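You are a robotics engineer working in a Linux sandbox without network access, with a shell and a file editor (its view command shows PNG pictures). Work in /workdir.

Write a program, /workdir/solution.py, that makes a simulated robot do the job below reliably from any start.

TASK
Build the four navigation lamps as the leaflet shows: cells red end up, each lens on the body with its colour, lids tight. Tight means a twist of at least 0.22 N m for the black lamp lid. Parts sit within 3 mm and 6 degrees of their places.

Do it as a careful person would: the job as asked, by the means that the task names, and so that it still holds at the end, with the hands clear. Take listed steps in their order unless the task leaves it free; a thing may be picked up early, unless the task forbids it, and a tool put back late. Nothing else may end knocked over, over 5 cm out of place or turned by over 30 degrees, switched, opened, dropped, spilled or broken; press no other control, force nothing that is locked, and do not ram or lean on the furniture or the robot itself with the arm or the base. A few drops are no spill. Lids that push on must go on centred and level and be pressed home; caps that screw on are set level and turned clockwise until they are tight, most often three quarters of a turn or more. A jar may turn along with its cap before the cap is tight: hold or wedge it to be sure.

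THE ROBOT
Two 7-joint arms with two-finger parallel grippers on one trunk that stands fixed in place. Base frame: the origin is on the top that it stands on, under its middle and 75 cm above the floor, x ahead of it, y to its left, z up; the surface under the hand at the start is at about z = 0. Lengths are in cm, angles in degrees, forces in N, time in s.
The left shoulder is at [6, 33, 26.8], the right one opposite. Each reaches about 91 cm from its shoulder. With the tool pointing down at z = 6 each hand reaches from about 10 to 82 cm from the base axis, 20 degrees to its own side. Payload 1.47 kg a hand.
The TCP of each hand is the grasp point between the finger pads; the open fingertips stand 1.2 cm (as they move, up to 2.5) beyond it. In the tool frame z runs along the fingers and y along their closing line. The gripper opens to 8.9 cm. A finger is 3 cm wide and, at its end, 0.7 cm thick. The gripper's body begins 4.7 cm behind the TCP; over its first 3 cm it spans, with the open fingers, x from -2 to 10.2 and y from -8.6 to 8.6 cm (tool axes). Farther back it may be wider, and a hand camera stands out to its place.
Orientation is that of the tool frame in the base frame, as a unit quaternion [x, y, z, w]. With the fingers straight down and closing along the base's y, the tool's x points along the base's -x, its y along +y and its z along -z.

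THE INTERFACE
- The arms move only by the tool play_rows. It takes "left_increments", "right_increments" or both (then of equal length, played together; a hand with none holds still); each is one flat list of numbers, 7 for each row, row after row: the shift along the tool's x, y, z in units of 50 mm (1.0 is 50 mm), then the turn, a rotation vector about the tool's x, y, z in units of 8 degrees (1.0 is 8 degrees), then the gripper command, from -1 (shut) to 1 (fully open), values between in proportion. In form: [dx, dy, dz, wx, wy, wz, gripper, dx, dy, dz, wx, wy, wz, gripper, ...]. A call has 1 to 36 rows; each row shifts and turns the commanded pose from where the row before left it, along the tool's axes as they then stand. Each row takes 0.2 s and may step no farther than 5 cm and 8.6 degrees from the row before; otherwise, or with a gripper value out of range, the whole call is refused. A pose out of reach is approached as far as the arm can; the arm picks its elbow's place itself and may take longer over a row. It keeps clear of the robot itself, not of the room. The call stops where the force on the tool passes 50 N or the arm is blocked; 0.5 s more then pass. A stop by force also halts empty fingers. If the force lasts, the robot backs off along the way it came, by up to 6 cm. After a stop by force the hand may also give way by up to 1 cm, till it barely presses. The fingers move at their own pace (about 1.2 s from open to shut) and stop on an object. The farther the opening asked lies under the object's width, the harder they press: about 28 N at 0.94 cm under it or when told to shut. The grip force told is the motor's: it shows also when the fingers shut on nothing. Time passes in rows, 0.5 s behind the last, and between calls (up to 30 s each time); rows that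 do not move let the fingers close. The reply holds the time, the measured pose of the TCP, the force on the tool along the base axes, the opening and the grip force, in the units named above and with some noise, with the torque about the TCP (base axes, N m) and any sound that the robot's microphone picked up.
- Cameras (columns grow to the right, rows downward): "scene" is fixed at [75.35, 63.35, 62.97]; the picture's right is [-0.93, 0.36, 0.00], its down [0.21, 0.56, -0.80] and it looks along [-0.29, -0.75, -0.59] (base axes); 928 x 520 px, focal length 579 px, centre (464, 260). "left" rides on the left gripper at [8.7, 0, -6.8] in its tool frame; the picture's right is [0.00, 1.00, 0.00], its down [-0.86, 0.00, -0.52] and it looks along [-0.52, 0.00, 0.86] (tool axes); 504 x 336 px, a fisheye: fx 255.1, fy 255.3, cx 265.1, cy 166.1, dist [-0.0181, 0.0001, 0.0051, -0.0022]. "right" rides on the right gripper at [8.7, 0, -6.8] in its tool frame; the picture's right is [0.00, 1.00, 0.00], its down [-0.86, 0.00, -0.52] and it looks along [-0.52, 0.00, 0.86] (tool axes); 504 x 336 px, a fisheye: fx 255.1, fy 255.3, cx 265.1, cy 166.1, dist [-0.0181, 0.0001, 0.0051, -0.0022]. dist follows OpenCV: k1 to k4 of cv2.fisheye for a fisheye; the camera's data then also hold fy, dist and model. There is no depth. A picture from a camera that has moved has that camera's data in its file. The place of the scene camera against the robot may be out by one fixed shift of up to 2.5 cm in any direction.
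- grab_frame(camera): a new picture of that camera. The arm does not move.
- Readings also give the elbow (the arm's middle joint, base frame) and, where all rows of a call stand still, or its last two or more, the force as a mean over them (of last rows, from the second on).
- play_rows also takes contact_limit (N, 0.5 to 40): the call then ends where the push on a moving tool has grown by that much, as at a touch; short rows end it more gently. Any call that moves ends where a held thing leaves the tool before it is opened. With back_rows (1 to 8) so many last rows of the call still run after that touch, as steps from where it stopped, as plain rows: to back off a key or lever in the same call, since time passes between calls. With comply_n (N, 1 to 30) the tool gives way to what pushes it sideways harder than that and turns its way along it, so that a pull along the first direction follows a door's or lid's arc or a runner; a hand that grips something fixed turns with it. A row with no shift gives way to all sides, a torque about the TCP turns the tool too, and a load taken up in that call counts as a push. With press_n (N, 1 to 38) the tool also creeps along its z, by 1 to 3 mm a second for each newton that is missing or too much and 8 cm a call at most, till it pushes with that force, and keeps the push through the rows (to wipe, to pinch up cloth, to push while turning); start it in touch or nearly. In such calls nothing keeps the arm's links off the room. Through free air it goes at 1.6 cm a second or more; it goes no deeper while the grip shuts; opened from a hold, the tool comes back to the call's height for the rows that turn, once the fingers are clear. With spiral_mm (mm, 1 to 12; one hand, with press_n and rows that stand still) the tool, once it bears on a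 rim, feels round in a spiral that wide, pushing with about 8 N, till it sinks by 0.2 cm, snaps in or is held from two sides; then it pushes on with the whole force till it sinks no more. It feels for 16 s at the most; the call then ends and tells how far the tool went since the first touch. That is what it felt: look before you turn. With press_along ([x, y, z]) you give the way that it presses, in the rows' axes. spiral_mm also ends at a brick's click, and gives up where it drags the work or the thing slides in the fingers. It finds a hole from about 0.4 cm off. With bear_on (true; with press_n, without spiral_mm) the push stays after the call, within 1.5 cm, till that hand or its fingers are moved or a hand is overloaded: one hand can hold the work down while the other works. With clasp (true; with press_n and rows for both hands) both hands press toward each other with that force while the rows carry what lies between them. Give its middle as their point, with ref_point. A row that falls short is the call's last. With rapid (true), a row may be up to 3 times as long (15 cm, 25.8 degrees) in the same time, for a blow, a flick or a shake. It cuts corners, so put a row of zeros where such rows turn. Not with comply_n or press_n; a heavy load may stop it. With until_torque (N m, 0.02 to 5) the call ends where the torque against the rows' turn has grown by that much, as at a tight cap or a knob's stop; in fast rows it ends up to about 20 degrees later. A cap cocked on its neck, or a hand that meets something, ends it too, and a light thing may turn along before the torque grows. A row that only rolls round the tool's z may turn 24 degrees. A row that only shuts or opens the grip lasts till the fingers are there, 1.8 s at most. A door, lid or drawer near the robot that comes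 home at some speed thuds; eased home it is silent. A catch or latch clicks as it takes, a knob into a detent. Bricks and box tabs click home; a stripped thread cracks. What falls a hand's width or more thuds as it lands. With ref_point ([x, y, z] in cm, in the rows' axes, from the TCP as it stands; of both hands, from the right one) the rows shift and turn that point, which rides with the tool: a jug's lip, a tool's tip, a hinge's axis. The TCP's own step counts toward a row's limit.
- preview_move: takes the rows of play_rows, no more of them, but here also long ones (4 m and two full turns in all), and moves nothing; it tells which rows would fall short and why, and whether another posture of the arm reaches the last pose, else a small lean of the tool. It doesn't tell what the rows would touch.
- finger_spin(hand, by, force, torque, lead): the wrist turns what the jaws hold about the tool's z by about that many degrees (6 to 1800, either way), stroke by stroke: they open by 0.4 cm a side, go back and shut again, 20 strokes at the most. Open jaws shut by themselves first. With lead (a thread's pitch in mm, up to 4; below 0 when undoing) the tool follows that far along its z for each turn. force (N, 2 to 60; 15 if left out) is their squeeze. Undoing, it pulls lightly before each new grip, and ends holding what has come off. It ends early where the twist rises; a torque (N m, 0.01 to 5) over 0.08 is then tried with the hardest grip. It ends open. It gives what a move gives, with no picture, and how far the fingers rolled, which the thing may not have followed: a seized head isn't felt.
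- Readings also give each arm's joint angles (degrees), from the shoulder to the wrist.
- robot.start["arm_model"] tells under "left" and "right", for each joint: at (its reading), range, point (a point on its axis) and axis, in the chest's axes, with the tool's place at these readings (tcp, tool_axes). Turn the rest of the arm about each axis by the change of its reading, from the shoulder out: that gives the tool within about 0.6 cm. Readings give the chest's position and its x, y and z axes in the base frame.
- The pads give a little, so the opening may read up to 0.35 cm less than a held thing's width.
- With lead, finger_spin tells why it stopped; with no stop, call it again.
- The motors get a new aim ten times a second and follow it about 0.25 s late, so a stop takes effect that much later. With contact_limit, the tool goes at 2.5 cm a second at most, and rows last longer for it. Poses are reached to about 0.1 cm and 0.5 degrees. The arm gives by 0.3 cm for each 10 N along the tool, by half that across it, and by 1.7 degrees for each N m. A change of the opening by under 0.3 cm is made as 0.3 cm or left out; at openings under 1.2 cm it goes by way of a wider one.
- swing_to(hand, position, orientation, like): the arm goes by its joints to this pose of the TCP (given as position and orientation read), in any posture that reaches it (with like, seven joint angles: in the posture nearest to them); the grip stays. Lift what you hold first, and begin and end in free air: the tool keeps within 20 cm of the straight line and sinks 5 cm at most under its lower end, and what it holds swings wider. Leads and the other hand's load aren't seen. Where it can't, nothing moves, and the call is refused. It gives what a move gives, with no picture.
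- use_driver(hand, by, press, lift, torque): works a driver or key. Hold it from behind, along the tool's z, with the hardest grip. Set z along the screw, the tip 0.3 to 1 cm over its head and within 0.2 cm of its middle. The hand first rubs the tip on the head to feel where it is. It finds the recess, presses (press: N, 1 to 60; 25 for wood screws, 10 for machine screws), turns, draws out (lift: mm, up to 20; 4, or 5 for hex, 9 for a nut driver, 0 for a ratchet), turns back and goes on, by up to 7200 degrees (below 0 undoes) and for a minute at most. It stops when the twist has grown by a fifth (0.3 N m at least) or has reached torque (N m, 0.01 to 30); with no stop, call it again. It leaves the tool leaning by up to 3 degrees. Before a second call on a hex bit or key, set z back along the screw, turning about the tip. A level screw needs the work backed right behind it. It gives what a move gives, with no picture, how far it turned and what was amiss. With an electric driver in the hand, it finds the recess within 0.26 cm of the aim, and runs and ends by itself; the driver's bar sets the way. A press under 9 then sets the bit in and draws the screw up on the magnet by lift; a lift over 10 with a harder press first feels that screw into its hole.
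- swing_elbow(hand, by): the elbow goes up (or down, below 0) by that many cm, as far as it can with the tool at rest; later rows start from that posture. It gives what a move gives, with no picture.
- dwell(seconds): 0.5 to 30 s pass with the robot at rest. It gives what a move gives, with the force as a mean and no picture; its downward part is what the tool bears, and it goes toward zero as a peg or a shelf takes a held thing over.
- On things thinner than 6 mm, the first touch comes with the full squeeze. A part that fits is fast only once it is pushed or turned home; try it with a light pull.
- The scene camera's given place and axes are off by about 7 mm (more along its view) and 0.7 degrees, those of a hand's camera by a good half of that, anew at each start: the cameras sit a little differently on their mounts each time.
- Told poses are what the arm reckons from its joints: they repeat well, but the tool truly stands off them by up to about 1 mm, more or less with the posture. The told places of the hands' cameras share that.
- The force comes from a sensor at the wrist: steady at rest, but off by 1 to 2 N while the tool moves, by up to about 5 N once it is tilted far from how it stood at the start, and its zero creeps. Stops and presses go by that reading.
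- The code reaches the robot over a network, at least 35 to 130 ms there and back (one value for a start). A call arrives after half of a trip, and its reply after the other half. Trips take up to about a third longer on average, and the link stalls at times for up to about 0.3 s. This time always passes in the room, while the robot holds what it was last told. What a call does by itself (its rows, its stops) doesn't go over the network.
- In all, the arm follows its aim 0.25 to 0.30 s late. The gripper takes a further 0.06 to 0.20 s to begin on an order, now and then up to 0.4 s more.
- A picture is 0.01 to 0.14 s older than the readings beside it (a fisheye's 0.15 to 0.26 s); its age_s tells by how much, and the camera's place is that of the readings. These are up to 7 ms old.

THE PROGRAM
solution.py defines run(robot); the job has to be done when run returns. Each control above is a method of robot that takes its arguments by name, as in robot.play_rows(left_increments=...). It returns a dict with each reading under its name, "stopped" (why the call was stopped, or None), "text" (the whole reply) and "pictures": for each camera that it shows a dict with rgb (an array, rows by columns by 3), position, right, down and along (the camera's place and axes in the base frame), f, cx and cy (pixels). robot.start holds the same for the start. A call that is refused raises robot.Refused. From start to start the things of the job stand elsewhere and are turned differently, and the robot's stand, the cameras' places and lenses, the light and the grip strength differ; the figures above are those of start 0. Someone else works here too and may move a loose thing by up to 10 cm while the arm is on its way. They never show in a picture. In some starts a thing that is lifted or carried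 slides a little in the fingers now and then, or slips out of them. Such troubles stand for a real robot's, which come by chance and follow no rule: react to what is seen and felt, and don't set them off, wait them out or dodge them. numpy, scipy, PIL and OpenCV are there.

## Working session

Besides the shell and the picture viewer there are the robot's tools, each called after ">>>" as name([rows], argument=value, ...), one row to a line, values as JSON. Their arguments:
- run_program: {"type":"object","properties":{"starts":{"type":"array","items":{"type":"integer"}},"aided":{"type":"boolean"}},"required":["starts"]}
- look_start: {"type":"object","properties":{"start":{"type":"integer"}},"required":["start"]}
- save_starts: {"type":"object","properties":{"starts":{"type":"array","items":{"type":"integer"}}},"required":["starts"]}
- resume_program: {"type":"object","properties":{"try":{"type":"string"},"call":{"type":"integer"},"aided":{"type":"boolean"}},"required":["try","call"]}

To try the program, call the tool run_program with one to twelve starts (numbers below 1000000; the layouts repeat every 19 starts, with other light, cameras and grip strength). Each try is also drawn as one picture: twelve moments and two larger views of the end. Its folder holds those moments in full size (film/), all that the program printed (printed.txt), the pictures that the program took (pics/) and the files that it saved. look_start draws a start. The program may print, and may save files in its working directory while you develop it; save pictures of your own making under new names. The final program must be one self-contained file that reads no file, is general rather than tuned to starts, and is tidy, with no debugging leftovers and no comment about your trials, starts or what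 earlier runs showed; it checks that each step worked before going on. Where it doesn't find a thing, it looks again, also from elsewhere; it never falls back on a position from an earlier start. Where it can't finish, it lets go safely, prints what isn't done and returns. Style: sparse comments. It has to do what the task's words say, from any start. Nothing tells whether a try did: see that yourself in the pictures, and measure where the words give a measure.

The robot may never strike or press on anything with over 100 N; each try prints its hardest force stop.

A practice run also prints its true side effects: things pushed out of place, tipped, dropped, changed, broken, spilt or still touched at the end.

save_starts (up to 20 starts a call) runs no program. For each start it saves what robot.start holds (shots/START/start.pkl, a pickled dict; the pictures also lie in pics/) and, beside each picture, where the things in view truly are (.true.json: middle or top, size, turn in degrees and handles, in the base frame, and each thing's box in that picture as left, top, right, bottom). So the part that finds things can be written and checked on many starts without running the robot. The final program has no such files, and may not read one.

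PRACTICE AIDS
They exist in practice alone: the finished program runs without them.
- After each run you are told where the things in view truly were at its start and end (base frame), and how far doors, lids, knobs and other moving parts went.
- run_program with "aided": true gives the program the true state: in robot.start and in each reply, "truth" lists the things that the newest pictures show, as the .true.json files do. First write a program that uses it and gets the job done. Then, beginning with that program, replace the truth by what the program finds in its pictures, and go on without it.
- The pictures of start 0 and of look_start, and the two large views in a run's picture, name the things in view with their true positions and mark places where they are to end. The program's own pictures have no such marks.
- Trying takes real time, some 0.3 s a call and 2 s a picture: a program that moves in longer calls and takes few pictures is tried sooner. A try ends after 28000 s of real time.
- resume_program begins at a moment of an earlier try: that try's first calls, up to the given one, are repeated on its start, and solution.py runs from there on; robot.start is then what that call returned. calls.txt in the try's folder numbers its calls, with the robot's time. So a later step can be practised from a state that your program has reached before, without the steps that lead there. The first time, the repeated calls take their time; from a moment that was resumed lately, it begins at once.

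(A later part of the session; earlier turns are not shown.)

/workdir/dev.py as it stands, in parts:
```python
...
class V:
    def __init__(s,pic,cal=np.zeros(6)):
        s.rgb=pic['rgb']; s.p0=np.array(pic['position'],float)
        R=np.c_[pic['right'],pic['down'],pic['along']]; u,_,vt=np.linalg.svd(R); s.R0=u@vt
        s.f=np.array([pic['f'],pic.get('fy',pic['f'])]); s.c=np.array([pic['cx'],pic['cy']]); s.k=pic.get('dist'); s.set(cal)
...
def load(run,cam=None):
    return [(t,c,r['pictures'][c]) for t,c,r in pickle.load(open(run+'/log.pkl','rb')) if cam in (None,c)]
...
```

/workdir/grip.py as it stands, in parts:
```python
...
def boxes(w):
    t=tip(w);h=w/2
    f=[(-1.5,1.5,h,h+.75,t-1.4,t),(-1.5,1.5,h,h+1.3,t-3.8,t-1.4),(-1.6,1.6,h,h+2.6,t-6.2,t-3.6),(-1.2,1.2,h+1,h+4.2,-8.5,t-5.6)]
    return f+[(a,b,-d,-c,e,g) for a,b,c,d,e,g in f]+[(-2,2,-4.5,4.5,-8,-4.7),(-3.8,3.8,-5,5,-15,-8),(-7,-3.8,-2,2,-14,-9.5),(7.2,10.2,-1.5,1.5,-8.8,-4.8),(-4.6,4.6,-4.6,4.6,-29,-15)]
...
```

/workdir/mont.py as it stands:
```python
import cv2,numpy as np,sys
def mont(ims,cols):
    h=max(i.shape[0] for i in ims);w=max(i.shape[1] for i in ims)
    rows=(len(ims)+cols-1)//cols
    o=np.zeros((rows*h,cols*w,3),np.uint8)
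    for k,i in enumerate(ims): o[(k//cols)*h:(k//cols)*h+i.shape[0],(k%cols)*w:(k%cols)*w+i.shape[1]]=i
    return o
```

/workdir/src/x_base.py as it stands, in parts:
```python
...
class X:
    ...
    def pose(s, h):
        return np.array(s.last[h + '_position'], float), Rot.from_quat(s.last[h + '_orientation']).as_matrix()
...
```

View /workdir/v/a.png

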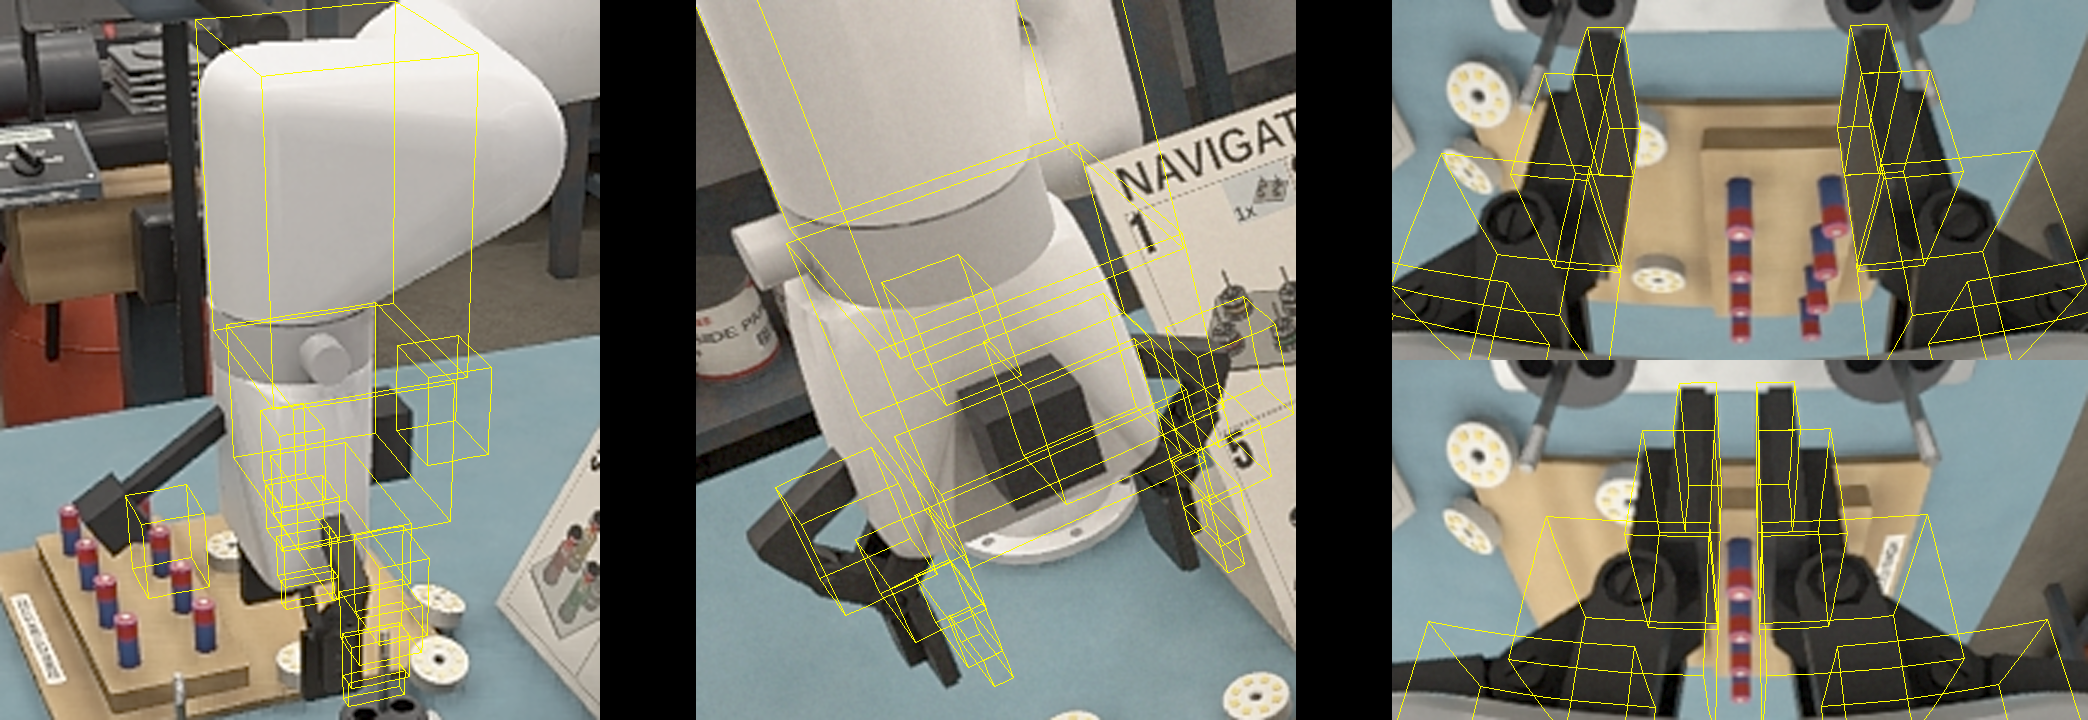

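```bash
cd /workdir; cat > src/a_core.py <<'E'
"""Builds the four navigation lamps in the leaflet's order: cells, LED rings, lenses, lids.

Lengths are in cm and angles in degrees. Everything is located with the hand cameras, by fitting
the outlines of cylinders to the pictures; each camera's mount is calibrated on the lamp rack.
"""
import itertools
from collections import namedtuple
from dataclasses import dataclass, replace

import cv2
import numpy as np
from scipy.ndimage import gaussian_filter1d, maximum_filter
from scipy.spatial.transform import Rotation

UP = np.array([0.0, 0.0, 1.0])
COLOURS = ("red", "green", "yellow", "white")

# seat: height of its foot in the lamp; entry: height at which its foot first meets the lamp;
# bite: how far below its top the fingertips take it; marks: circles on its top (radius, rise).
Shape = namedtuple("Shape", "radius height seat entry bite marks")
SHAPES = {
    "cell": Shape(0.70, 4.90, 2.0, 5.6, 0.95, ((0.25, 0.1),)),
    "ring": Shape(1.90, 1.20, 7.0, 11.0, 0.95, ()),
    "lens": Shape(2.60, 4.60, 5.2, 5.6, 2.40, ((2.2, 0.0),)),
    "lid": Shape(2.70, 1.20, 9.8, 11.0, 1.00, ()),
}
CELL_RED_FROM = 3.3
BOARD_TOP, HOLDER_TOP, PLATE_TOP = 0.9, 2.4, 1.0


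def unit(v):
    return v / (np.linalg.norm(v, axis=-1, keepdims=True) + 1e-12)


def turn(axis, degrees):
    return Rotation.from_rotvec(unit(np.asarray(axis, float)) * np.radians(degrees)).as_matrix()


def angle(a, b):
    return float(np.degrees(np.arccos(np.clip(unit(a) @ unit(b), -1, 1))))


def tipping(a, b):
    """The least rotation that takes direction a to direction b."""
    axis = np.cross(a, b)
    return turn(axis if np.linalg.norm(axis) > 1e-9 else across(a)[0], angle(a, b))


def across(axis):
    u = unit(np.cross(axis, UP if abs(axis[2]) < 0.9 else (0.0, 1.0, 0.0)))
    return u, np.cross(axis, u)


def heading(degrees):
    return np.array([np.cos(np.radians(degrees)), np.sin(np.radians(degrees)), 0.0])


def ramp(x, low, high):
    return np.clip((x - low) / (high - low), 0, 1)


def radials(axis, count):
    u, v = across(axis)
    t = (np.arange(count) + 0.5) * 2 * np.pi / count
    return np.outer(np.cos(t), u) + np.outer(np.sin(t), v)


@dataclass
class Cylinder:
    centre: np.ndarray
    axis: np.ndarray
    radius: float
    height: float

    @property
    def top(self):
        return self.centre + self.axis * self.height / 2

    @property
    def foot(self):
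        return self.centre - self.axis * self.height / 2

    @property
    def drop(self):
        """How far it reaches below its centre."""
        up = min(1.0, abs(self.axis[2]))
        return up * self.height / 2 + np.sqrt(1 - up * up) * self.radius

    def distance(self, points):
        d = points - self.centre
        along = d @ self.axis
        out = np.sqrt(np.maximum((d * d).sum(-1) - along ** 2, 0)) - self.radius
        past = np.abs(along) - self.height / 2
        return np.hypot(np.maximum(out, 0), np.maximum(past, 0)) + np.minimum(np.maximum(out, past), 0)

    def hides(self, points, eye, margin):
        o, d = points - self.centre, eye - points
        oa, da = o @ self.axis, d @ self.axis + 1e-9
        a = (d * d).sum(-1) - da ** 2 + 1e-9
        b = (o * d).sum(-1) - oa * da
        disc = b * b - a * ((o * o).sum(-1) - oa ** 2 - (self.radius + margin) ** 2)
        root = np.sqrt(np.maximum(disc, 0))
        half = self.height / 2 + margin
        t0, t1 = (-half - oa) / da, (half - oa) / da
        enter = np.maximum(np.maximum((-b - root) / a, np.minimum(t0, t1)), 0)
        leave = np.minimum(np.minimum((-b + root) / a, np.maximum(t0, t1)), 1)
        return (disc > 0) & (enter < leave)


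def column(xy, radius, z0, z1):
    return Cylinder(np.array([xy[0], xy[1], (z0 + z1) / 2]), UP, radius, z1 - z0)


@dataclass(eq=False)
class Part(Cylinder):
    """A loose part; its axis points to the end that is up in the finished lamp."""
    kind: str
    colour: str
    __eq__, __hash__ = object.__eq__, object.__hash__

    @staticmethod
    def make(kind, colour, centre, axis=UP):
        shape = SHAPES[kind]
        return Part(np.array(centre, float), np.array(axis, float), shape.radius, shape.height, kind, colour)

    @property
    def shape(self):
        return SHAPES[self.kind]

    @property
    def name(self):
        return f"{self.colour} lens" if self.kind == "lens" else self.kind

    def moved(self, centre, axis=None):
        return replace(self, centre=np.array(centre, float), axis=self.axis if axis is None else unit(axis))

    def to_world(self, pose):
        return self.moved(pose[0] + pose[1] @ self.centre, pose[1] @ self.axis)

    def to_tool(self, pose):
        return self.moved((self.centre - pose[0]) @ pose[1], self.axis @ pose[1])


def fingertip(opening):
    """How far the fingertips stand beyond the TCP: the fingers swing on 5.5 cm links."""
    return float(np.sqrt(5.5 ** 2 - (opening / 2 - 0.9) ** 2) - 3.0)


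def finger_boxes(opening):
    """Boxes (low corner, high corner) round both fingers, in the tool frame."""
    t, y = fingertip(opening), opening / 2
    one = np.array([[[-1.5, y, t - 1.4], [1.5, y + 0.75, t]],
                    [[-1.5, y, t - 4.0], [1.5, y + 1.2, t - 1.4]],
                    [[-1.6, y + 0.1, t - 6.2], [1.6, y + 2.6, t - 3.9]],
                    [[-1.2, y + 1.0, -8.5], [1.2, y + 4.2, t - 5.6]]])
    return np.concatenate([one, np.sort(one * (1, -1, 1), axis=1)])


HAND_BOXES = np.array([[[-2.1, -4.5, -8.0], [2.1, 4.5, -4.7]],
                       [[-3.8, -5.0, -15.0], [3.8, 5.0, -8.0]],
                       [[-5.9, -1.9, -11.8], [-3.8, 1.9, -7.4]],
                       [[7.0, -1.7, -9.2], [10.6, 1.7, -4.7]],
                       [[3.8, -0.8, -13.5], [8.0, 0.8, -8.5]],
                       [[-4.6, -4.6, -29.0], [4.6, 4.6, -15.0]]])
E
cat > src/b_vision.py <<'E'


# ---------------------------------------------------------------- pictures

class Camera:
    """What is learnt about one hand camera: the error of its mount and its colour cast."""

    def __init__(self):
        self.shift, self.twist, self.gains = np.zeros(3), np.eye(3), np.ones(3, np.float32)


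class Shot:
    """One fisheye picture, with the pose and opening of the hand that took it."""

    def __init__(self, picture, camera, pose, opening):
        self.camera, self.pose, self.boxes = camera, pose, finger_boxes(opening)
        self.raw = np.asarray(picture["rgb"], np.float32)
        self.told = np.array(picture["position"], float)
        u, _, vt = np.linalg.svd(np.column_stack([picture["right"], picture["down"], picture["along"]]))
        self.told_axes = u @ vt
        self.focal = np.array([picture["f"], picture["fy"]])
        self.middle = np.array([picture["cx"], picture["cy"]])
        self.dist = np.r_[np.asarray(picture["dist"], float)[::-1], 1.0]
        self.maps, self.load = {}, None

    @property
    def eye(self):
        return self.told + self.told_axes @ self.camera.shift

    @property
    def axes(self):
        return self.told_axes @ self.camera.twist

    def project(self, points):
        q = (points - self.eye) @ self.axes
        r = np.hypot(q[..., 0], q[..., 1]) + 1e-12
        t = np.minimum(np.arctan2(r, q[..., 2]), 1.5)
        return q[..., :2] * (t * np.polyval(self.dist, t * t) / r)[..., None] * self.focal + self.middle

    def ray(self, pixels):
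        m = (np.asarray(pixels, float) - self.middle) / self.focal
        d = np.linalg.norm(m, axis=-1, keepdims=True) + 1e-12
        t = d
        for _ in range(4):
            t = d / np.polyval(self.dist, t * t)
        return np.concatenate([m / d * np.sin(t), np.cos(t)], -1) @ self.axes.T

    def on_level(self, pixel, z):
        d = self.ray(pixel)
        return self.eye + d * (z - self.eye[2]) / min(d[2], -1e-3)

    def sees(self, points, solids=(), margin=0.1):
        uv = self.project(points)
        rows, cols = self.raw.shape[:2]
        ok = (uv[:, 0] > 4) & (uv[:, 0] < cols - 5) & (uv[:, 1] > 4) & (uv[:, 1] < rows - 20)
        ok &= np.linalg.norm((uv - self.middle) / self.focal, axis=1) < 0.98
        rest = np.flatnonzero(ok & (uv[:, 1] > 0.55 * rows))
        if len(rest):
            start = (points[rest] - self.pose[0]) @ self.pose[1]
            way = (self.eye - self.pose[0]) @ self.pose[1] - start + 1e-9
            t = (self.boxes[:, :, None] + np.array([-1, 1])[:, None, None] * (0.1, -0.03, 0.1) - start) / way
            ok[rest] = ~(np.maximum(t.min(1).max(-1), 0.02) < t.max(1).min(-1)).any(0)
        for solid in solids:
            if ok.any():
                ok &= ~solid.hides(points, self.eye, margin)
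        return ok

    def sample(self, name, uv):
        flat = uv.reshape(-1, uv.shape[-2], 2).astype(np.float32)
        image = self.map(name)
        out = cv2.remap(image, flat, None, cv2.INTER_LINEAR, borderMode=cv2.BORDER_REPLICATE)
        return out.reshape(uv.shape[:-1] + image.shape[2:])

    def map(self, name):
        if not self.maps:
            self.maps = colour_maps(self.raw * self.camera.gains)
        return self.maps[name]

    def plan_view(self, name, points):
        """A map sampled at a grid of points, NaN where they are out of view."""
        seen = self.sees(points.reshape(-1, 3), [self.load] if self.load else ()).reshape(points.shape[:2])
        return np.where(seen, self.sample(name, self.project(points)), np.nan)


def colour_maps(rgb):
    """The picture, and for each colour of the scene how well each pixel matches it (0 to 1)."""
    soft = cv2.GaussianBlur(rgb, (0, 0), 0.7)
    r, g, b = (soft[..., i] + 8 for i in range(3))
    warm, cool = np.log(r / g), np.log(b / g)
    value = soft.max(2)
    level = 100 * value / max(60.0, float(np.percentile(value[::4, ::4], 70)))
    grey = 1 - ramp(np.hypot(warm, cool), 0.16, 0.28)
    red = ramp(warm, 0.45, 0.75) * ramp(cool + warm * 0.5, -0.45, -0.15)
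    blue = ramp(cool, 0.27, 0.45) * (1 - ramp(warm, 0.3, 0.6))
    maps = dict(
        rgb=rgb, value=rgb.max(2), pale=rgb.min(2), red=red, blue=blue,
        green=ramp(-warm, 0.25, 0.55) * ramp(-cool, 0.1, 0.3),
        yellow=ramp(-cool - 0.7 * warm, 0.55, 0.85) * ramp(warm, -0.1, 0.1),
        white=grey * ramp(level, 40, 55),
        black=(1 - ramp(np.hypot(warm, cool), 0.2, 0.32) * ramp(level, 22, 36)) * (1 - ramp(level, 58, 76)),
        table=ramp(-warm, 0.12, 0.22) * (1 - ramp(np.abs(cool - 0.12), 0.14, 0.24)) * ramp(level, 25, 40),
        wood=ramp(-cool, 0.22, 0.34) * (1 - ramp(-cool - 0.7 * warm, 0.5, 0.7)) * ramp(warm, 0.08, 0.16)
        * (1 - ramp(warm, 0.45, 0.6)) * ramp(level, 45, 60),
        led=ramp(-cool, 0.12, 0.4) * ramp(level, 60, 80) * (1 - ramp(warm, 0.3, 0.5)))
    maps["cell"] = np.maximum(np.maximum(red, blue), ramp(np.minimum(warm, 0.4) + np.minimum(cool, 0.1) * 2, 0.15, 0.3)
                              * ramp(warm, 0.05, 0.15))
    return {name: np.ascontiguousarray(m, np.float32) for name, m in maps.items()}


# ---------------------------------------------------------------- outline fitting

def rim(centre, axis, radius, count):
    """Points, tangents and outward directions of a circle."""
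    out = radials(axis, count)
    return np.stack([centre + radius * out, np.cross(axis, out), out])


def flanks(solid, eye, count):
    """The same for the two straight sides of a cylinder's silhouette."""
    d = eye - solid.centre
    d = d - (d @ solid.axis) * solid.axis
    reach = np.linalg.norm(d)
    if reach < 1.3 * solid.radius:
        return np.zeros((3, 0, 3))
    c, side = solid.radius / reach, np.cross(solid.axis, d / reach)
    out = np.repeat([c * d / reach + s * np.sqrt(1 - c * c) * side for s in (-1, 1)], count, axis=0)
    along = np.tile(np.linspace(-0.4, 0.4, count), 2)[:, None] * solid.height * solid.axis
    return np.stack([solid.centre + along + solid.radius * out, np.broadcast_to(solid.axis, out.shape), out])


def facing(line, eye):
    return (line[2] * unit(eye - line[0])).sum(1)


def silhouette(solid, eye, count=28):
    lines = [flanks(solid, eye, int(np.clip(solid.height / solid.radius * count / 7, 2, count / 2)))]
    for end, sign in ((solid.top, 1), (solid.foot, -1)):
        line = rim(end, solid.axis, solid.radius, count)
        lines.append(line[:, (facing(line, eye) > 0) != (sign * solid.axis @ (eye - end) > 0)])
    return np.concatenate(lines, 1)


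def outline(part, eye):
    """The silhouette of a part and the edges that show within it."""
    count = 24 if part.kind == "cell" else 48
    lines = [silhouette(part, eye, count)]
    sign = 1 if part.axis @ (eye - part.centre) > 0 else -1
    end = part.top if sign > 0 else part.foot
    if sign * part.axis @ unit(eye - end) > 0.25:
        line = rim(end, part.axis, part.radius, count)
        if part.kind != "cell":
            lines.append(line[:, facing(line, eye) > 0])
        if sign > 0 or part.kind == "lens":
            lines += [rim(end + rise * part.axis, part.axis, r, count if r > 1 else 12) for r, rise in part.shape.marks]
    if part.kind == "cell":
        line = rim(part.foot + CELL_RED_FROM * part.axis, part.axis, part.radius, count)
        lines.append(line[:, facing(line, eye) > 0.2])
    return np.concatenate(lines, 1)


def normals(shot, line):
    """Pixels of an outline, their outward normals, and how far each moves outward per cm of shift."""
    uv = shot.project(line[0])
    slope = (shot.project(line[0][None] + 0.01 * np.eye(3)[:, None]) - uv) / 0.01
    t = np.einsum("knc,nk->nc", slope, line[1])
    n = unit(np.column_stack([t[:, 1], -t[:, 0]]))
    gain = np.einsum("knc,nc->nk", slope, n)
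    flip = np.where((gain * line[2]).sum(1) < 0, -1, 1)[:, None]
    return uv, n * flip, gain * flip


def find_edges(shot, line, name, sign, reach, least):
    """Searches across an outline for edges; gives the points, gains, offsets (px) and which were found."""
    if not line.shape[1]:
        return line[0], line[0], np.zeros(0), np.zeros(0, bool)
    uv, n, gain = normals(shot, line)
    steps = np.arange(-reach - 2.5, reach + 2.51, 0.5)
    profile = shot.sample(name, uv[:, None] + steps[:, None] * n[:, None])
    slope = 2 * gaussian_filter1d(profile, 1.4, axis=1, order=1, mode="nearest")
    slope = np.linalg.norm(slope, axis=2) if slope.ndim == 3 else slope * sign
    peak = (slope[:, 1:-1] >= slope[:, :-2]) & (slope[:, 1:-1] > slope[:, 2:]) & (np.abs(steps[1:-1]) <= reach)
    worth = np.where(peak, slope[:, 1:-1], 0) / (1 + (steps[1:-1] / reach) ** 2)
    i, k = np.arange(len(uv)), 1 + worth.argmax(1)
    a, b, c = slope[i, k - 1], slope[i, k], slope[i, k + 1]
    offset = steps[k] + 0.25 * np.clip((a - c) / np.minimum(a - 2 * b + c, -1e-6), -1, 1)
    return line[0], gain, offset, peak[i, k - 1] & (b > least)


def robust_step(rows, offsets, scale, prior, pull):
    """Least squares with outliers weighted down; prior holds the inverse spread of each unknown."""
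    step = np.zeros(rows.shape[1])
    for spread in (4 * scale, 2 * scale, scale, scale):
        w = 1 / (1 + ((offsets - rows @ step) / spread) ** 2) / max(1.0, 2 * scale) ** 2
        step = np.linalg.solve(rows.T @ (rows * w[:, None]) + np.diag(prior ** 2),
                               rows.T @ (w * offsets) + prior ** 2 * pull)
    return step


def solids_for(shot, solids, part):
    """Those solids that may hide the part in this picture."""
    way = unit(part.centre - shot.eye)
    near = []
    for solid in list(solids) + ([shot.load] if shot.load else []):
        d = solid.centre - shot.eye
        if np.linalg.norm(d - (d @ way) * way) < np.hypot(solid.radius, solid.height / 2) + 3.6:
            near.append(solid)
    return near


def paint(part):
    return {"cell": "cell", "lid": "black"}.get(part.kind, part.colour)


def fit_part(part, shots, solids, coarse=(), fine=(2.0, 1.5, 1.5), spread=(1.0, 20.0)):
    """Refines a pose on the part's colour (coarse reaches, px), then on all its edges (fine reaches)."""
    start, prior = part, 1 / np.r_[[spread[0]] * 3, [np.radians(spread[1])] * 3]
    near = [solids_for(shot, solids, part) for shot in shots]
    found = 0.0
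    for stage, reach in enumerate(tuple(coarse) + tuple(fine)):
        rows, offsets, total = [np.zeros((0, 6))], [np.zeros(0)], 0
        for shot, hiding in zip(shots, near):
            rough = stage < len(coarse)
            line = silhouette(part, shot.eye) if rough else outline(part, shot.eye)
            line = line[:, shot.sees(line[0], hiding)]
            points, gain, offset, ok = find_edges(shot, line, *((paint(part), -1, reach, 0.06) if rough else
                                                                ("rgb", 0, reach, 4.0)))
            rows.append(np.hstack([gain, np.cross(points - part.centre, gain)])[ok])
            offsets.append(offset[ok])
            total += len(ok)
        rows, offsets = np.concatenate(rows), np.concatenate(offsets)
        if len(offsets) < 8:
            return part, 0.0
        pull = np.r_[start.centre - part.centre, np.cross(part.axis, start.axis)]
        step = robust_step(rows, offsets, max(0.35, reach / 4), prior, pull)
        part = part.moved(part.centre + step[:3], part.axis + np.cross(step[3:], part.axis))
        found = np.sum(np.abs(offsets - rows @ step) < 0.7) / total
    return part, float(found)


def contrast(part, shot, solids):
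    """How much more the part's colour shows just inside its silhouette than outside; None if hidden."""
    line = silhouette(part, shot.eye, 16)
    seen = shot.sees(line[0], solids)
    if seen.mean() < 0.45:
        return None
    uv, n, _ = normals(shot, line[:, seen])
    depth = np.clip(0.28 * shot.focal[0] / np.linalg.norm(part.centre - shot.eye), 1.8, 5.0)
    inside, outside = shot.sample(paint(part), np.stack([uv - depth * n, uv + depth * n]))
    score = float(np.mean(inside - 0.8 * outside))
    if part.kind == "cell":
        toward = unit(np.cross(part.axis, np.cross(shot.eye - part.centre, part.axis))) * part.radius
        spots = shot.project(part.foot + toward + np.outer([2.0, 2.7, 3.8, 4.4], part.axis))[None]
        red, blue = shot.sample("red", spots)[0], shot.sample("blue", spots)[0]
        score += 0.25 * float(np.mean((blue - red) * (1, 1, -1, -1)) - 1) * (angle(part.axis, shot.eye - part.centre) > 15)
    return score


def likeness(part, shots, solids):
    """The mean contrast over the pictures that show the part, and their number."""
    scores = [s for s in (contrast(part, shot, solids_for(shot, solids, part)) for shot in shots) if s is not None]
    return (float(np.mean(scores)) if scores else 0.0), len(scores)


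# ---------------------------------------------------------------- the rack

class Rack:
    """The plate with the four lamp bodies, and the parts that sit in them."""
    SPOTS = np.array([[-6.0, -5.0, 0], [-6.0, 5.0, 0], [6.0, -5.0, 0], [6.0, 5.0, 0]])
    WELL, TOP, POST = 1.18, 5.6, 11.0

    def __init__(self):
        self.origin, self.yaw = np.zeros(3), 0.0
        self.colours = [None] * 4
        self.filled = {}

    def spot(self, lamp, side=0):
        return self.origin + turn(UP, self.yaw) @ (self.SPOTS[lamp] + (side * self.WELL, 0, 0))

    def seated(self, seat, colour=None):
        kind, lamp, side = seat
        shape = SHAPES[kind]
        return Part.make(kind, colour or self.filled[seat], self.spot(lamp, side) + (shape.seat + shape.height / 2) * UP)

    def solids(self, skip=None):
        out = []
        for lamp in range(4):
            spot = self.spot(lamp)
            out.append(column(spot, 2.55, spot[2] + 1.7, spot[2] + 5.2))
            out.append(column(spot, 2.15, spot[2] + 5.2, spot[2] + self.TOP))
            out.append(column(spot, 0.25, spot[2] + self.TOP, spot[2] + self.POST))
        return out + [self.seated(seat) for seat in self.filled if seat != skip]

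    def outline(self, shot):
        """Visible edges of the bodies, each with its outward direction toward the brighter side."""
        eye, solids, lines = shot.eye, self.solids(), []
        for lamp in range(4):
            spot = self.spot(lamp)
            foot = rim(spot + 1.05 * UP, UP, 2.93, 36)
            shoulder = rim(spot + 5.2 * UP, UP, 2.55, 36)
            low, high = rim(spot + 2.6 * UP, UP, 2.57, 30), rim(spot + 3.35 * UP, UP, 2.57, 30)
            low[2] *= -1
            own = [foot[:, facing(foot, eye) > 0], shoulder[:, facing(shoulder, eye) < -0.05],
                   flanks(column(spot, 2.55, spot[2] + 3.6, spot[2] + 5.2), eye, 4),
                   low[:, facing(low, eye) < -0.35], high[:, facing(high, eye) > 0.35]]
            own += [rim(self.spot(lamp, side) + self.TOP * UP, UP, 0.725, 20) for side in (-1, 1)
                    if ("cell", lamp, side) not in self.filled]
            line = np.concatenate(own, 1)
            body = solids[3 * lamp:3 * lamp + 2]
            others = solids[:3 * lamp] + solids[3 * lamp + 2:] + ([shot.load] if shot.load else [])
            seen = shot.sees(line[0], solids_for(shot, others, body[0]), 0.08)
            lines.append(line[:, seen & ~body[0].hides(line[0], eye, -0.05) & ~body[1].hides(line[0], eye, -0.05)])
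        return np.concatenate(lines, 1)

    def fit(self, shots, reaches=(4, 2.5, 1.5, 1.5), calibrate=False):
        """Fits its place, and on request the camera's mount; gives the share of edges that agree."""
        camera, loose = shots[0].camera, 1.0 if calibrate else 1e4
        prior = np.r_[0.3, 0.3, 1.0 if calibrate else 8.0, 3.0, np.full(3, 2.0 * loose), np.full(3, 80.0 * loose)]
        found = 0.0
        for reach in reaches:
            rows, offsets, total = [], [], 0
            for shot in shots:
                points, gain, offset, ok = find_edges(shot, self.outline(shot), "value", 1, reach, 2.5)
                rows.append(np.column_stack([gain, np.cross(points - self.origin, gain)[:, 2], -gain @ shot.told_axes,
                                             -np.cross(points - shot.eye, gain) @ shot.told_axes])[ok])
                offsets.append(offset[ok])
                total += len(ok)
            rows, offsets = np.concatenate(rows), np.concatenate(offsets)
            if len(offsets) < 30:
                return 0.0
            pull = np.r_[0, 0, -self.origin[2], 0, -camera.shift, -Rotation.from_matrix(camera.twist).as_rotvec()]
            step = robust_step(rows, offsets, max(0.3, reach / 5), prior, pull * np.r_[[1] * 4, [calibrate] * 6])
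            self.origin, self.yaw = self.origin + step[:3], self.yaw + np.degrees(step[3])
            if calibrate:
                camera.shift = camera.shift + step[4:7]
                camera.twist = Rotation.from_rotvec(step[7:]).as_matrix() @ camera.twist
            found = np.sum(np.abs(offsets - rows @ step) < 0.7) / total
        return float(found)

    def search(self, shots, known=False):
        """Looks for a pale plate with four dark feet in a plan view; gives how well the best place matches."""
        grid = ground_grid(1.2, 0.5)
        views = np.array([shot.plan_view("pale", grid) for shot in shots])
        seen = ~np.isnan(views).all(0)
        pale = np.nan_to_num(views).max(0)
        pale = np.where(seen, pale, np.median(pale[seen])).astype(np.float32)
        x, y = np.meshgrid(*[np.arange(-34, 35) * 0.5] * 2, indexing="ij")
        best = (-1.0, None, None)
        for yaw in range(0, 180, 3):
            c, s, _ = heading(yaw)
            u, v = np.abs(c * x + s * y), np.abs(c * y - s * x)
            plate = (u < 11.3) & (v < 10.0)
            model = np.where(np.hypot(u - 6, v - 5) < 2.9, -2.0, np.where(plate, 1.0, -0.3))
            used = (u < 12.8) & (v < 11.5)
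            model = ((model - model[used].mean()) * used).astype(np.float32)
            match = cv2.filter2D(pale, -1, model)
            mean = cv2.filter2D(pale, -1, (used / used.sum()).astype(np.float32))
            power = cv2.filter2D(pale * pale, -1, used.astype(np.float32)) - used.sum() * mean ** 2
            match /= np.sqrt((np.maximum(power, 0) + used.sum() * 200.0) * (model ** 2).sum())
            i, j = np.unravel_index(match.argmax(), match.shape)
            if match[i, j] > best[0]:
                best = (float(match[i, j]), grid[i, j] * (1, 1, 0), yaw)
        self.origin = best[1]
        self.yaw = self.yaw + (best[2] - self.yaw + 90) % 180 - 90 if known else float(best[2])
        return best[0]

    def balance(self, shots):
        """Sets the camera's colour gains so that the plate is grey."""
        spots = np.array([(x, y, PLATE_TOP) for x in np.linspace(-10, 10, 15) for y in np.linspace(-8, 8, 13)
                          if np.hypot(abs(x) - 6, abs(y) - 5) > 3.8]) @ turn(UP, self.yaw).T + self.origin
        pixels = []
        for shot in shots:
            uv = np.round(shot.project(spots[shot.sees(spots, self.solids(), 0.6)])).astype(int)
            pixels.append(shot.raw[uv[:, 1], uv[:, 0]] + 1)
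        pixels = np.concatenate(pixels)
        shots[0].camera.gains = np.median(pixels[:, 1:2] / pixels, axis=0).astype(np.float32)
        for shot in shots:
            shot.maps = {}

    def read_colours(self, shots):
        votes = np.zeros((4, 4))
        for lamp, shot in itertools.product(range(4), shots):
            band = rim(self.spot(lamp) + 2.97 * UP, UP, 2.6, 40)
            points = band[0][(facing(band, shot.eye) > 0.35) & shot.sees(band[0], self.solids(), 0.0)]
            if len(points):
                votes[lamp] += [shot.sample(c, shot.project(points)[None]).sum() for c in COLOURS]
        votes /= votes.sum(1, keepdims=True) + 1e-6
        order = max(itertools.permutations(range(4)), key=lambda p: votes[range(4), p].sum())
        self.colours = [COLOURS[i] for i in order]


def ground_grid(z, step):
    x, y = np.meshgrid(np.arange(10, 86, step), np.arange(-70, 70, step), indexing="ij")
    return np.stack([x, y, np.full_like(x, z)], -1)
E
cat >> dev.py <<'E'
def lib(*files):
    import types,sys
    m=types.ModuleType('L'); sys.modules['L']=m
    exec(compile(''.join(open('src/'+f+'.py').read() for f in files),'lib','exec'),m.__dict__); return m
def shots_from(L,run,cam,camera,tags=None,w=8.9):
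    Rc=np.c_[[0,1,0],[-.8562,0,-.5168],[-.5168,0,.8562]]; o=[]
    for t,c,p in load(run,cam):
        if tags is None or t in tags:
            v=V(p); R=v.R0@Rc.T; s=L.Shot(p,camera,(v.p0-R@[8.65,0,-6.75],R),w); s.tag=t; o.append(s)
    return o
E
cat > dims.py <<'E'
from dev import *
import time
L=lib('a_core','b_vision')
def drdz(name,items,chan,sign,least):
    A=[];b=[]
    for sh,line,flip in items:
        P,g,o,ok=L.find_edges(sh,line,chan,sign,2.5,least)
        A.append(np.c_[(g*line[2]).sum(1)*flip,g[:,2]][ok]); b.append(o[ok])
    A=np.concatenate(A);b=np.concatenate(b); x=L.robust_step(A,b,.3,np.ones(2)*3,np.zeros(2)); print('  ',name,len(b),'dr,dz',x.round(3),'res',np.median(np.abs(b-A@x)).round(2))
cams={}
for cam in ['right','left']:
    C=cams[cam]=L.Camera(); S=shots_from(L,'runs/004_start0',cam,C,['rack']); r=L.Rack(); t=time.time()
    print(r.search(S[:2]),r.origin,r.yaw,time.time()-t); r.balance(S); print(C.gains)
    print(r.fit(S,(8,6,4,3,2,1.5,1.5),True),r.origin.round(3),round(r.yaw,2),C.shift.round(3),np.degrees(Rot.from_matrix(C.twist).as_rotvec()).round(2),time.time()-t)
    r.read_colours(S); print(r.colours)
    for s in S[:6]:
        r2=L.Rack(); r2.origin,r2.yaw=r.origin.copy(),r.yaw; q=r2.fit([s]); print(round(q,2),(r2.origin-r.origin).round(3),round(r2.yaw-r.yaw,2),end='; ')
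    print()
    q=pickle.load(open('v/q0.pkl','rb'))[cam]; C2=L.Camera(); C2.shift=q[:3]; C2.twist=Rot.from_rotvec(q[3:6]).as_matrix()
    S=shots_from(L,'runs/004_start0',cam,C2,['rack']); r.origin=np.r_[q[6:8],q[8]-5.6]; r.yaw=q[9]
    for name,z,rad,sel,flip in [('foot',1.05,2.93,lambda f:f>0,1),('shoulder',5.2,2.55,lambda f:f<-.05,1),('low',2.6,2.57,lambda f:f>.35,-1),('high',3.35,2.57,lambda f:f>.35,1)]:
        it=[]
        for s in S:
            for l in range(4):
                ln=L.rim(r.spot(l)+z*L.UP,L.UP,rad,36); ln=ln[:,sel(L.facing(ln,s.eye))&s.sees(ln[0],r.solids(),-.05)]; ln[2]*=flip; it.append((s,ln,flip))
        drdz(name,it,'value',1,2.5)
pickle.dump({k:(c.shift,c.twist,c.gains) for k,c in cams.items()},open('v/cams0.pkl','wb'))
E
python3 dims.py
```

```text
0.6876814365386963 [49.5 -7.   0. ] 3.0 0.37366318702697754
[0.99264705 1.         1.0341463 ]
0.8788949566334725 [ 4.9679e+01 -6.6940e+00 -1.0000e-03] 0.89 [ 0.138 -0.136 -0.449] [-0.56 -0.19  0.56] 0.9495768547058105
['white', 'green', 'yellow', 'red']
0.91 [ 0.003  0.009 -0.019] 0.03; 0.93 [-0.013  0.007 -0.032] 0.06; 0.91 [-0.001  0.003 -0.044] 0.0; 0.89 [ 0.009 -0.011 -0.003] 0.03; 0.92 [ 0.009  0.005 -0.025] 0.04; 0.84 [ 0.002 -0.01   0.027] -0.05; 
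   foot 536 dr,dz [0.046 0.136] res 0.13
   shoulder 720 dr,dz [ 0.02  -0.088] res 0.16
   low 111 dr,dz [0.037 0.323] res 0.12
   high 119 dr,dz [0.01  0.184] res 0.1
0.667017936706543 [50.  -6.5  0. ] 0.0 0.36415576934814453
[0.9533506 1.        1.0694444]
0.8790181180596143 [ 4.958e+01 -6.662e+00  1.600e-02] 0.92 [ 0.198  0.169 -0.274] [-0.19  0.53  0.  ] 0.6726729869842529
['white', 'green', 'yellow', 'red']
0.92 [ 0.006  0.002 -0.021] 0.02; 0.91 [ 0.003  0.001 -0.017] -0.04; 0.89 [-0.004  0.017 -0.017] -0.0; 0.89 [ 0.002 -0.014 -0.007] -0.01; 0.9 [ 0.    -0.012  0.017] -0.0; 0.8 [-0.023 -0.008  0.026] 0.05; 
   foot 298 dr,dz [0.03  0.106] res 0.1
   shoulder 398 dr,dz [ 0.018 -0.079] res 0.14
   low 50 dr,dz [0.029 0.285] res 0.15
   high 57 dr,dz [-0.013  0.166] res 0.12
```

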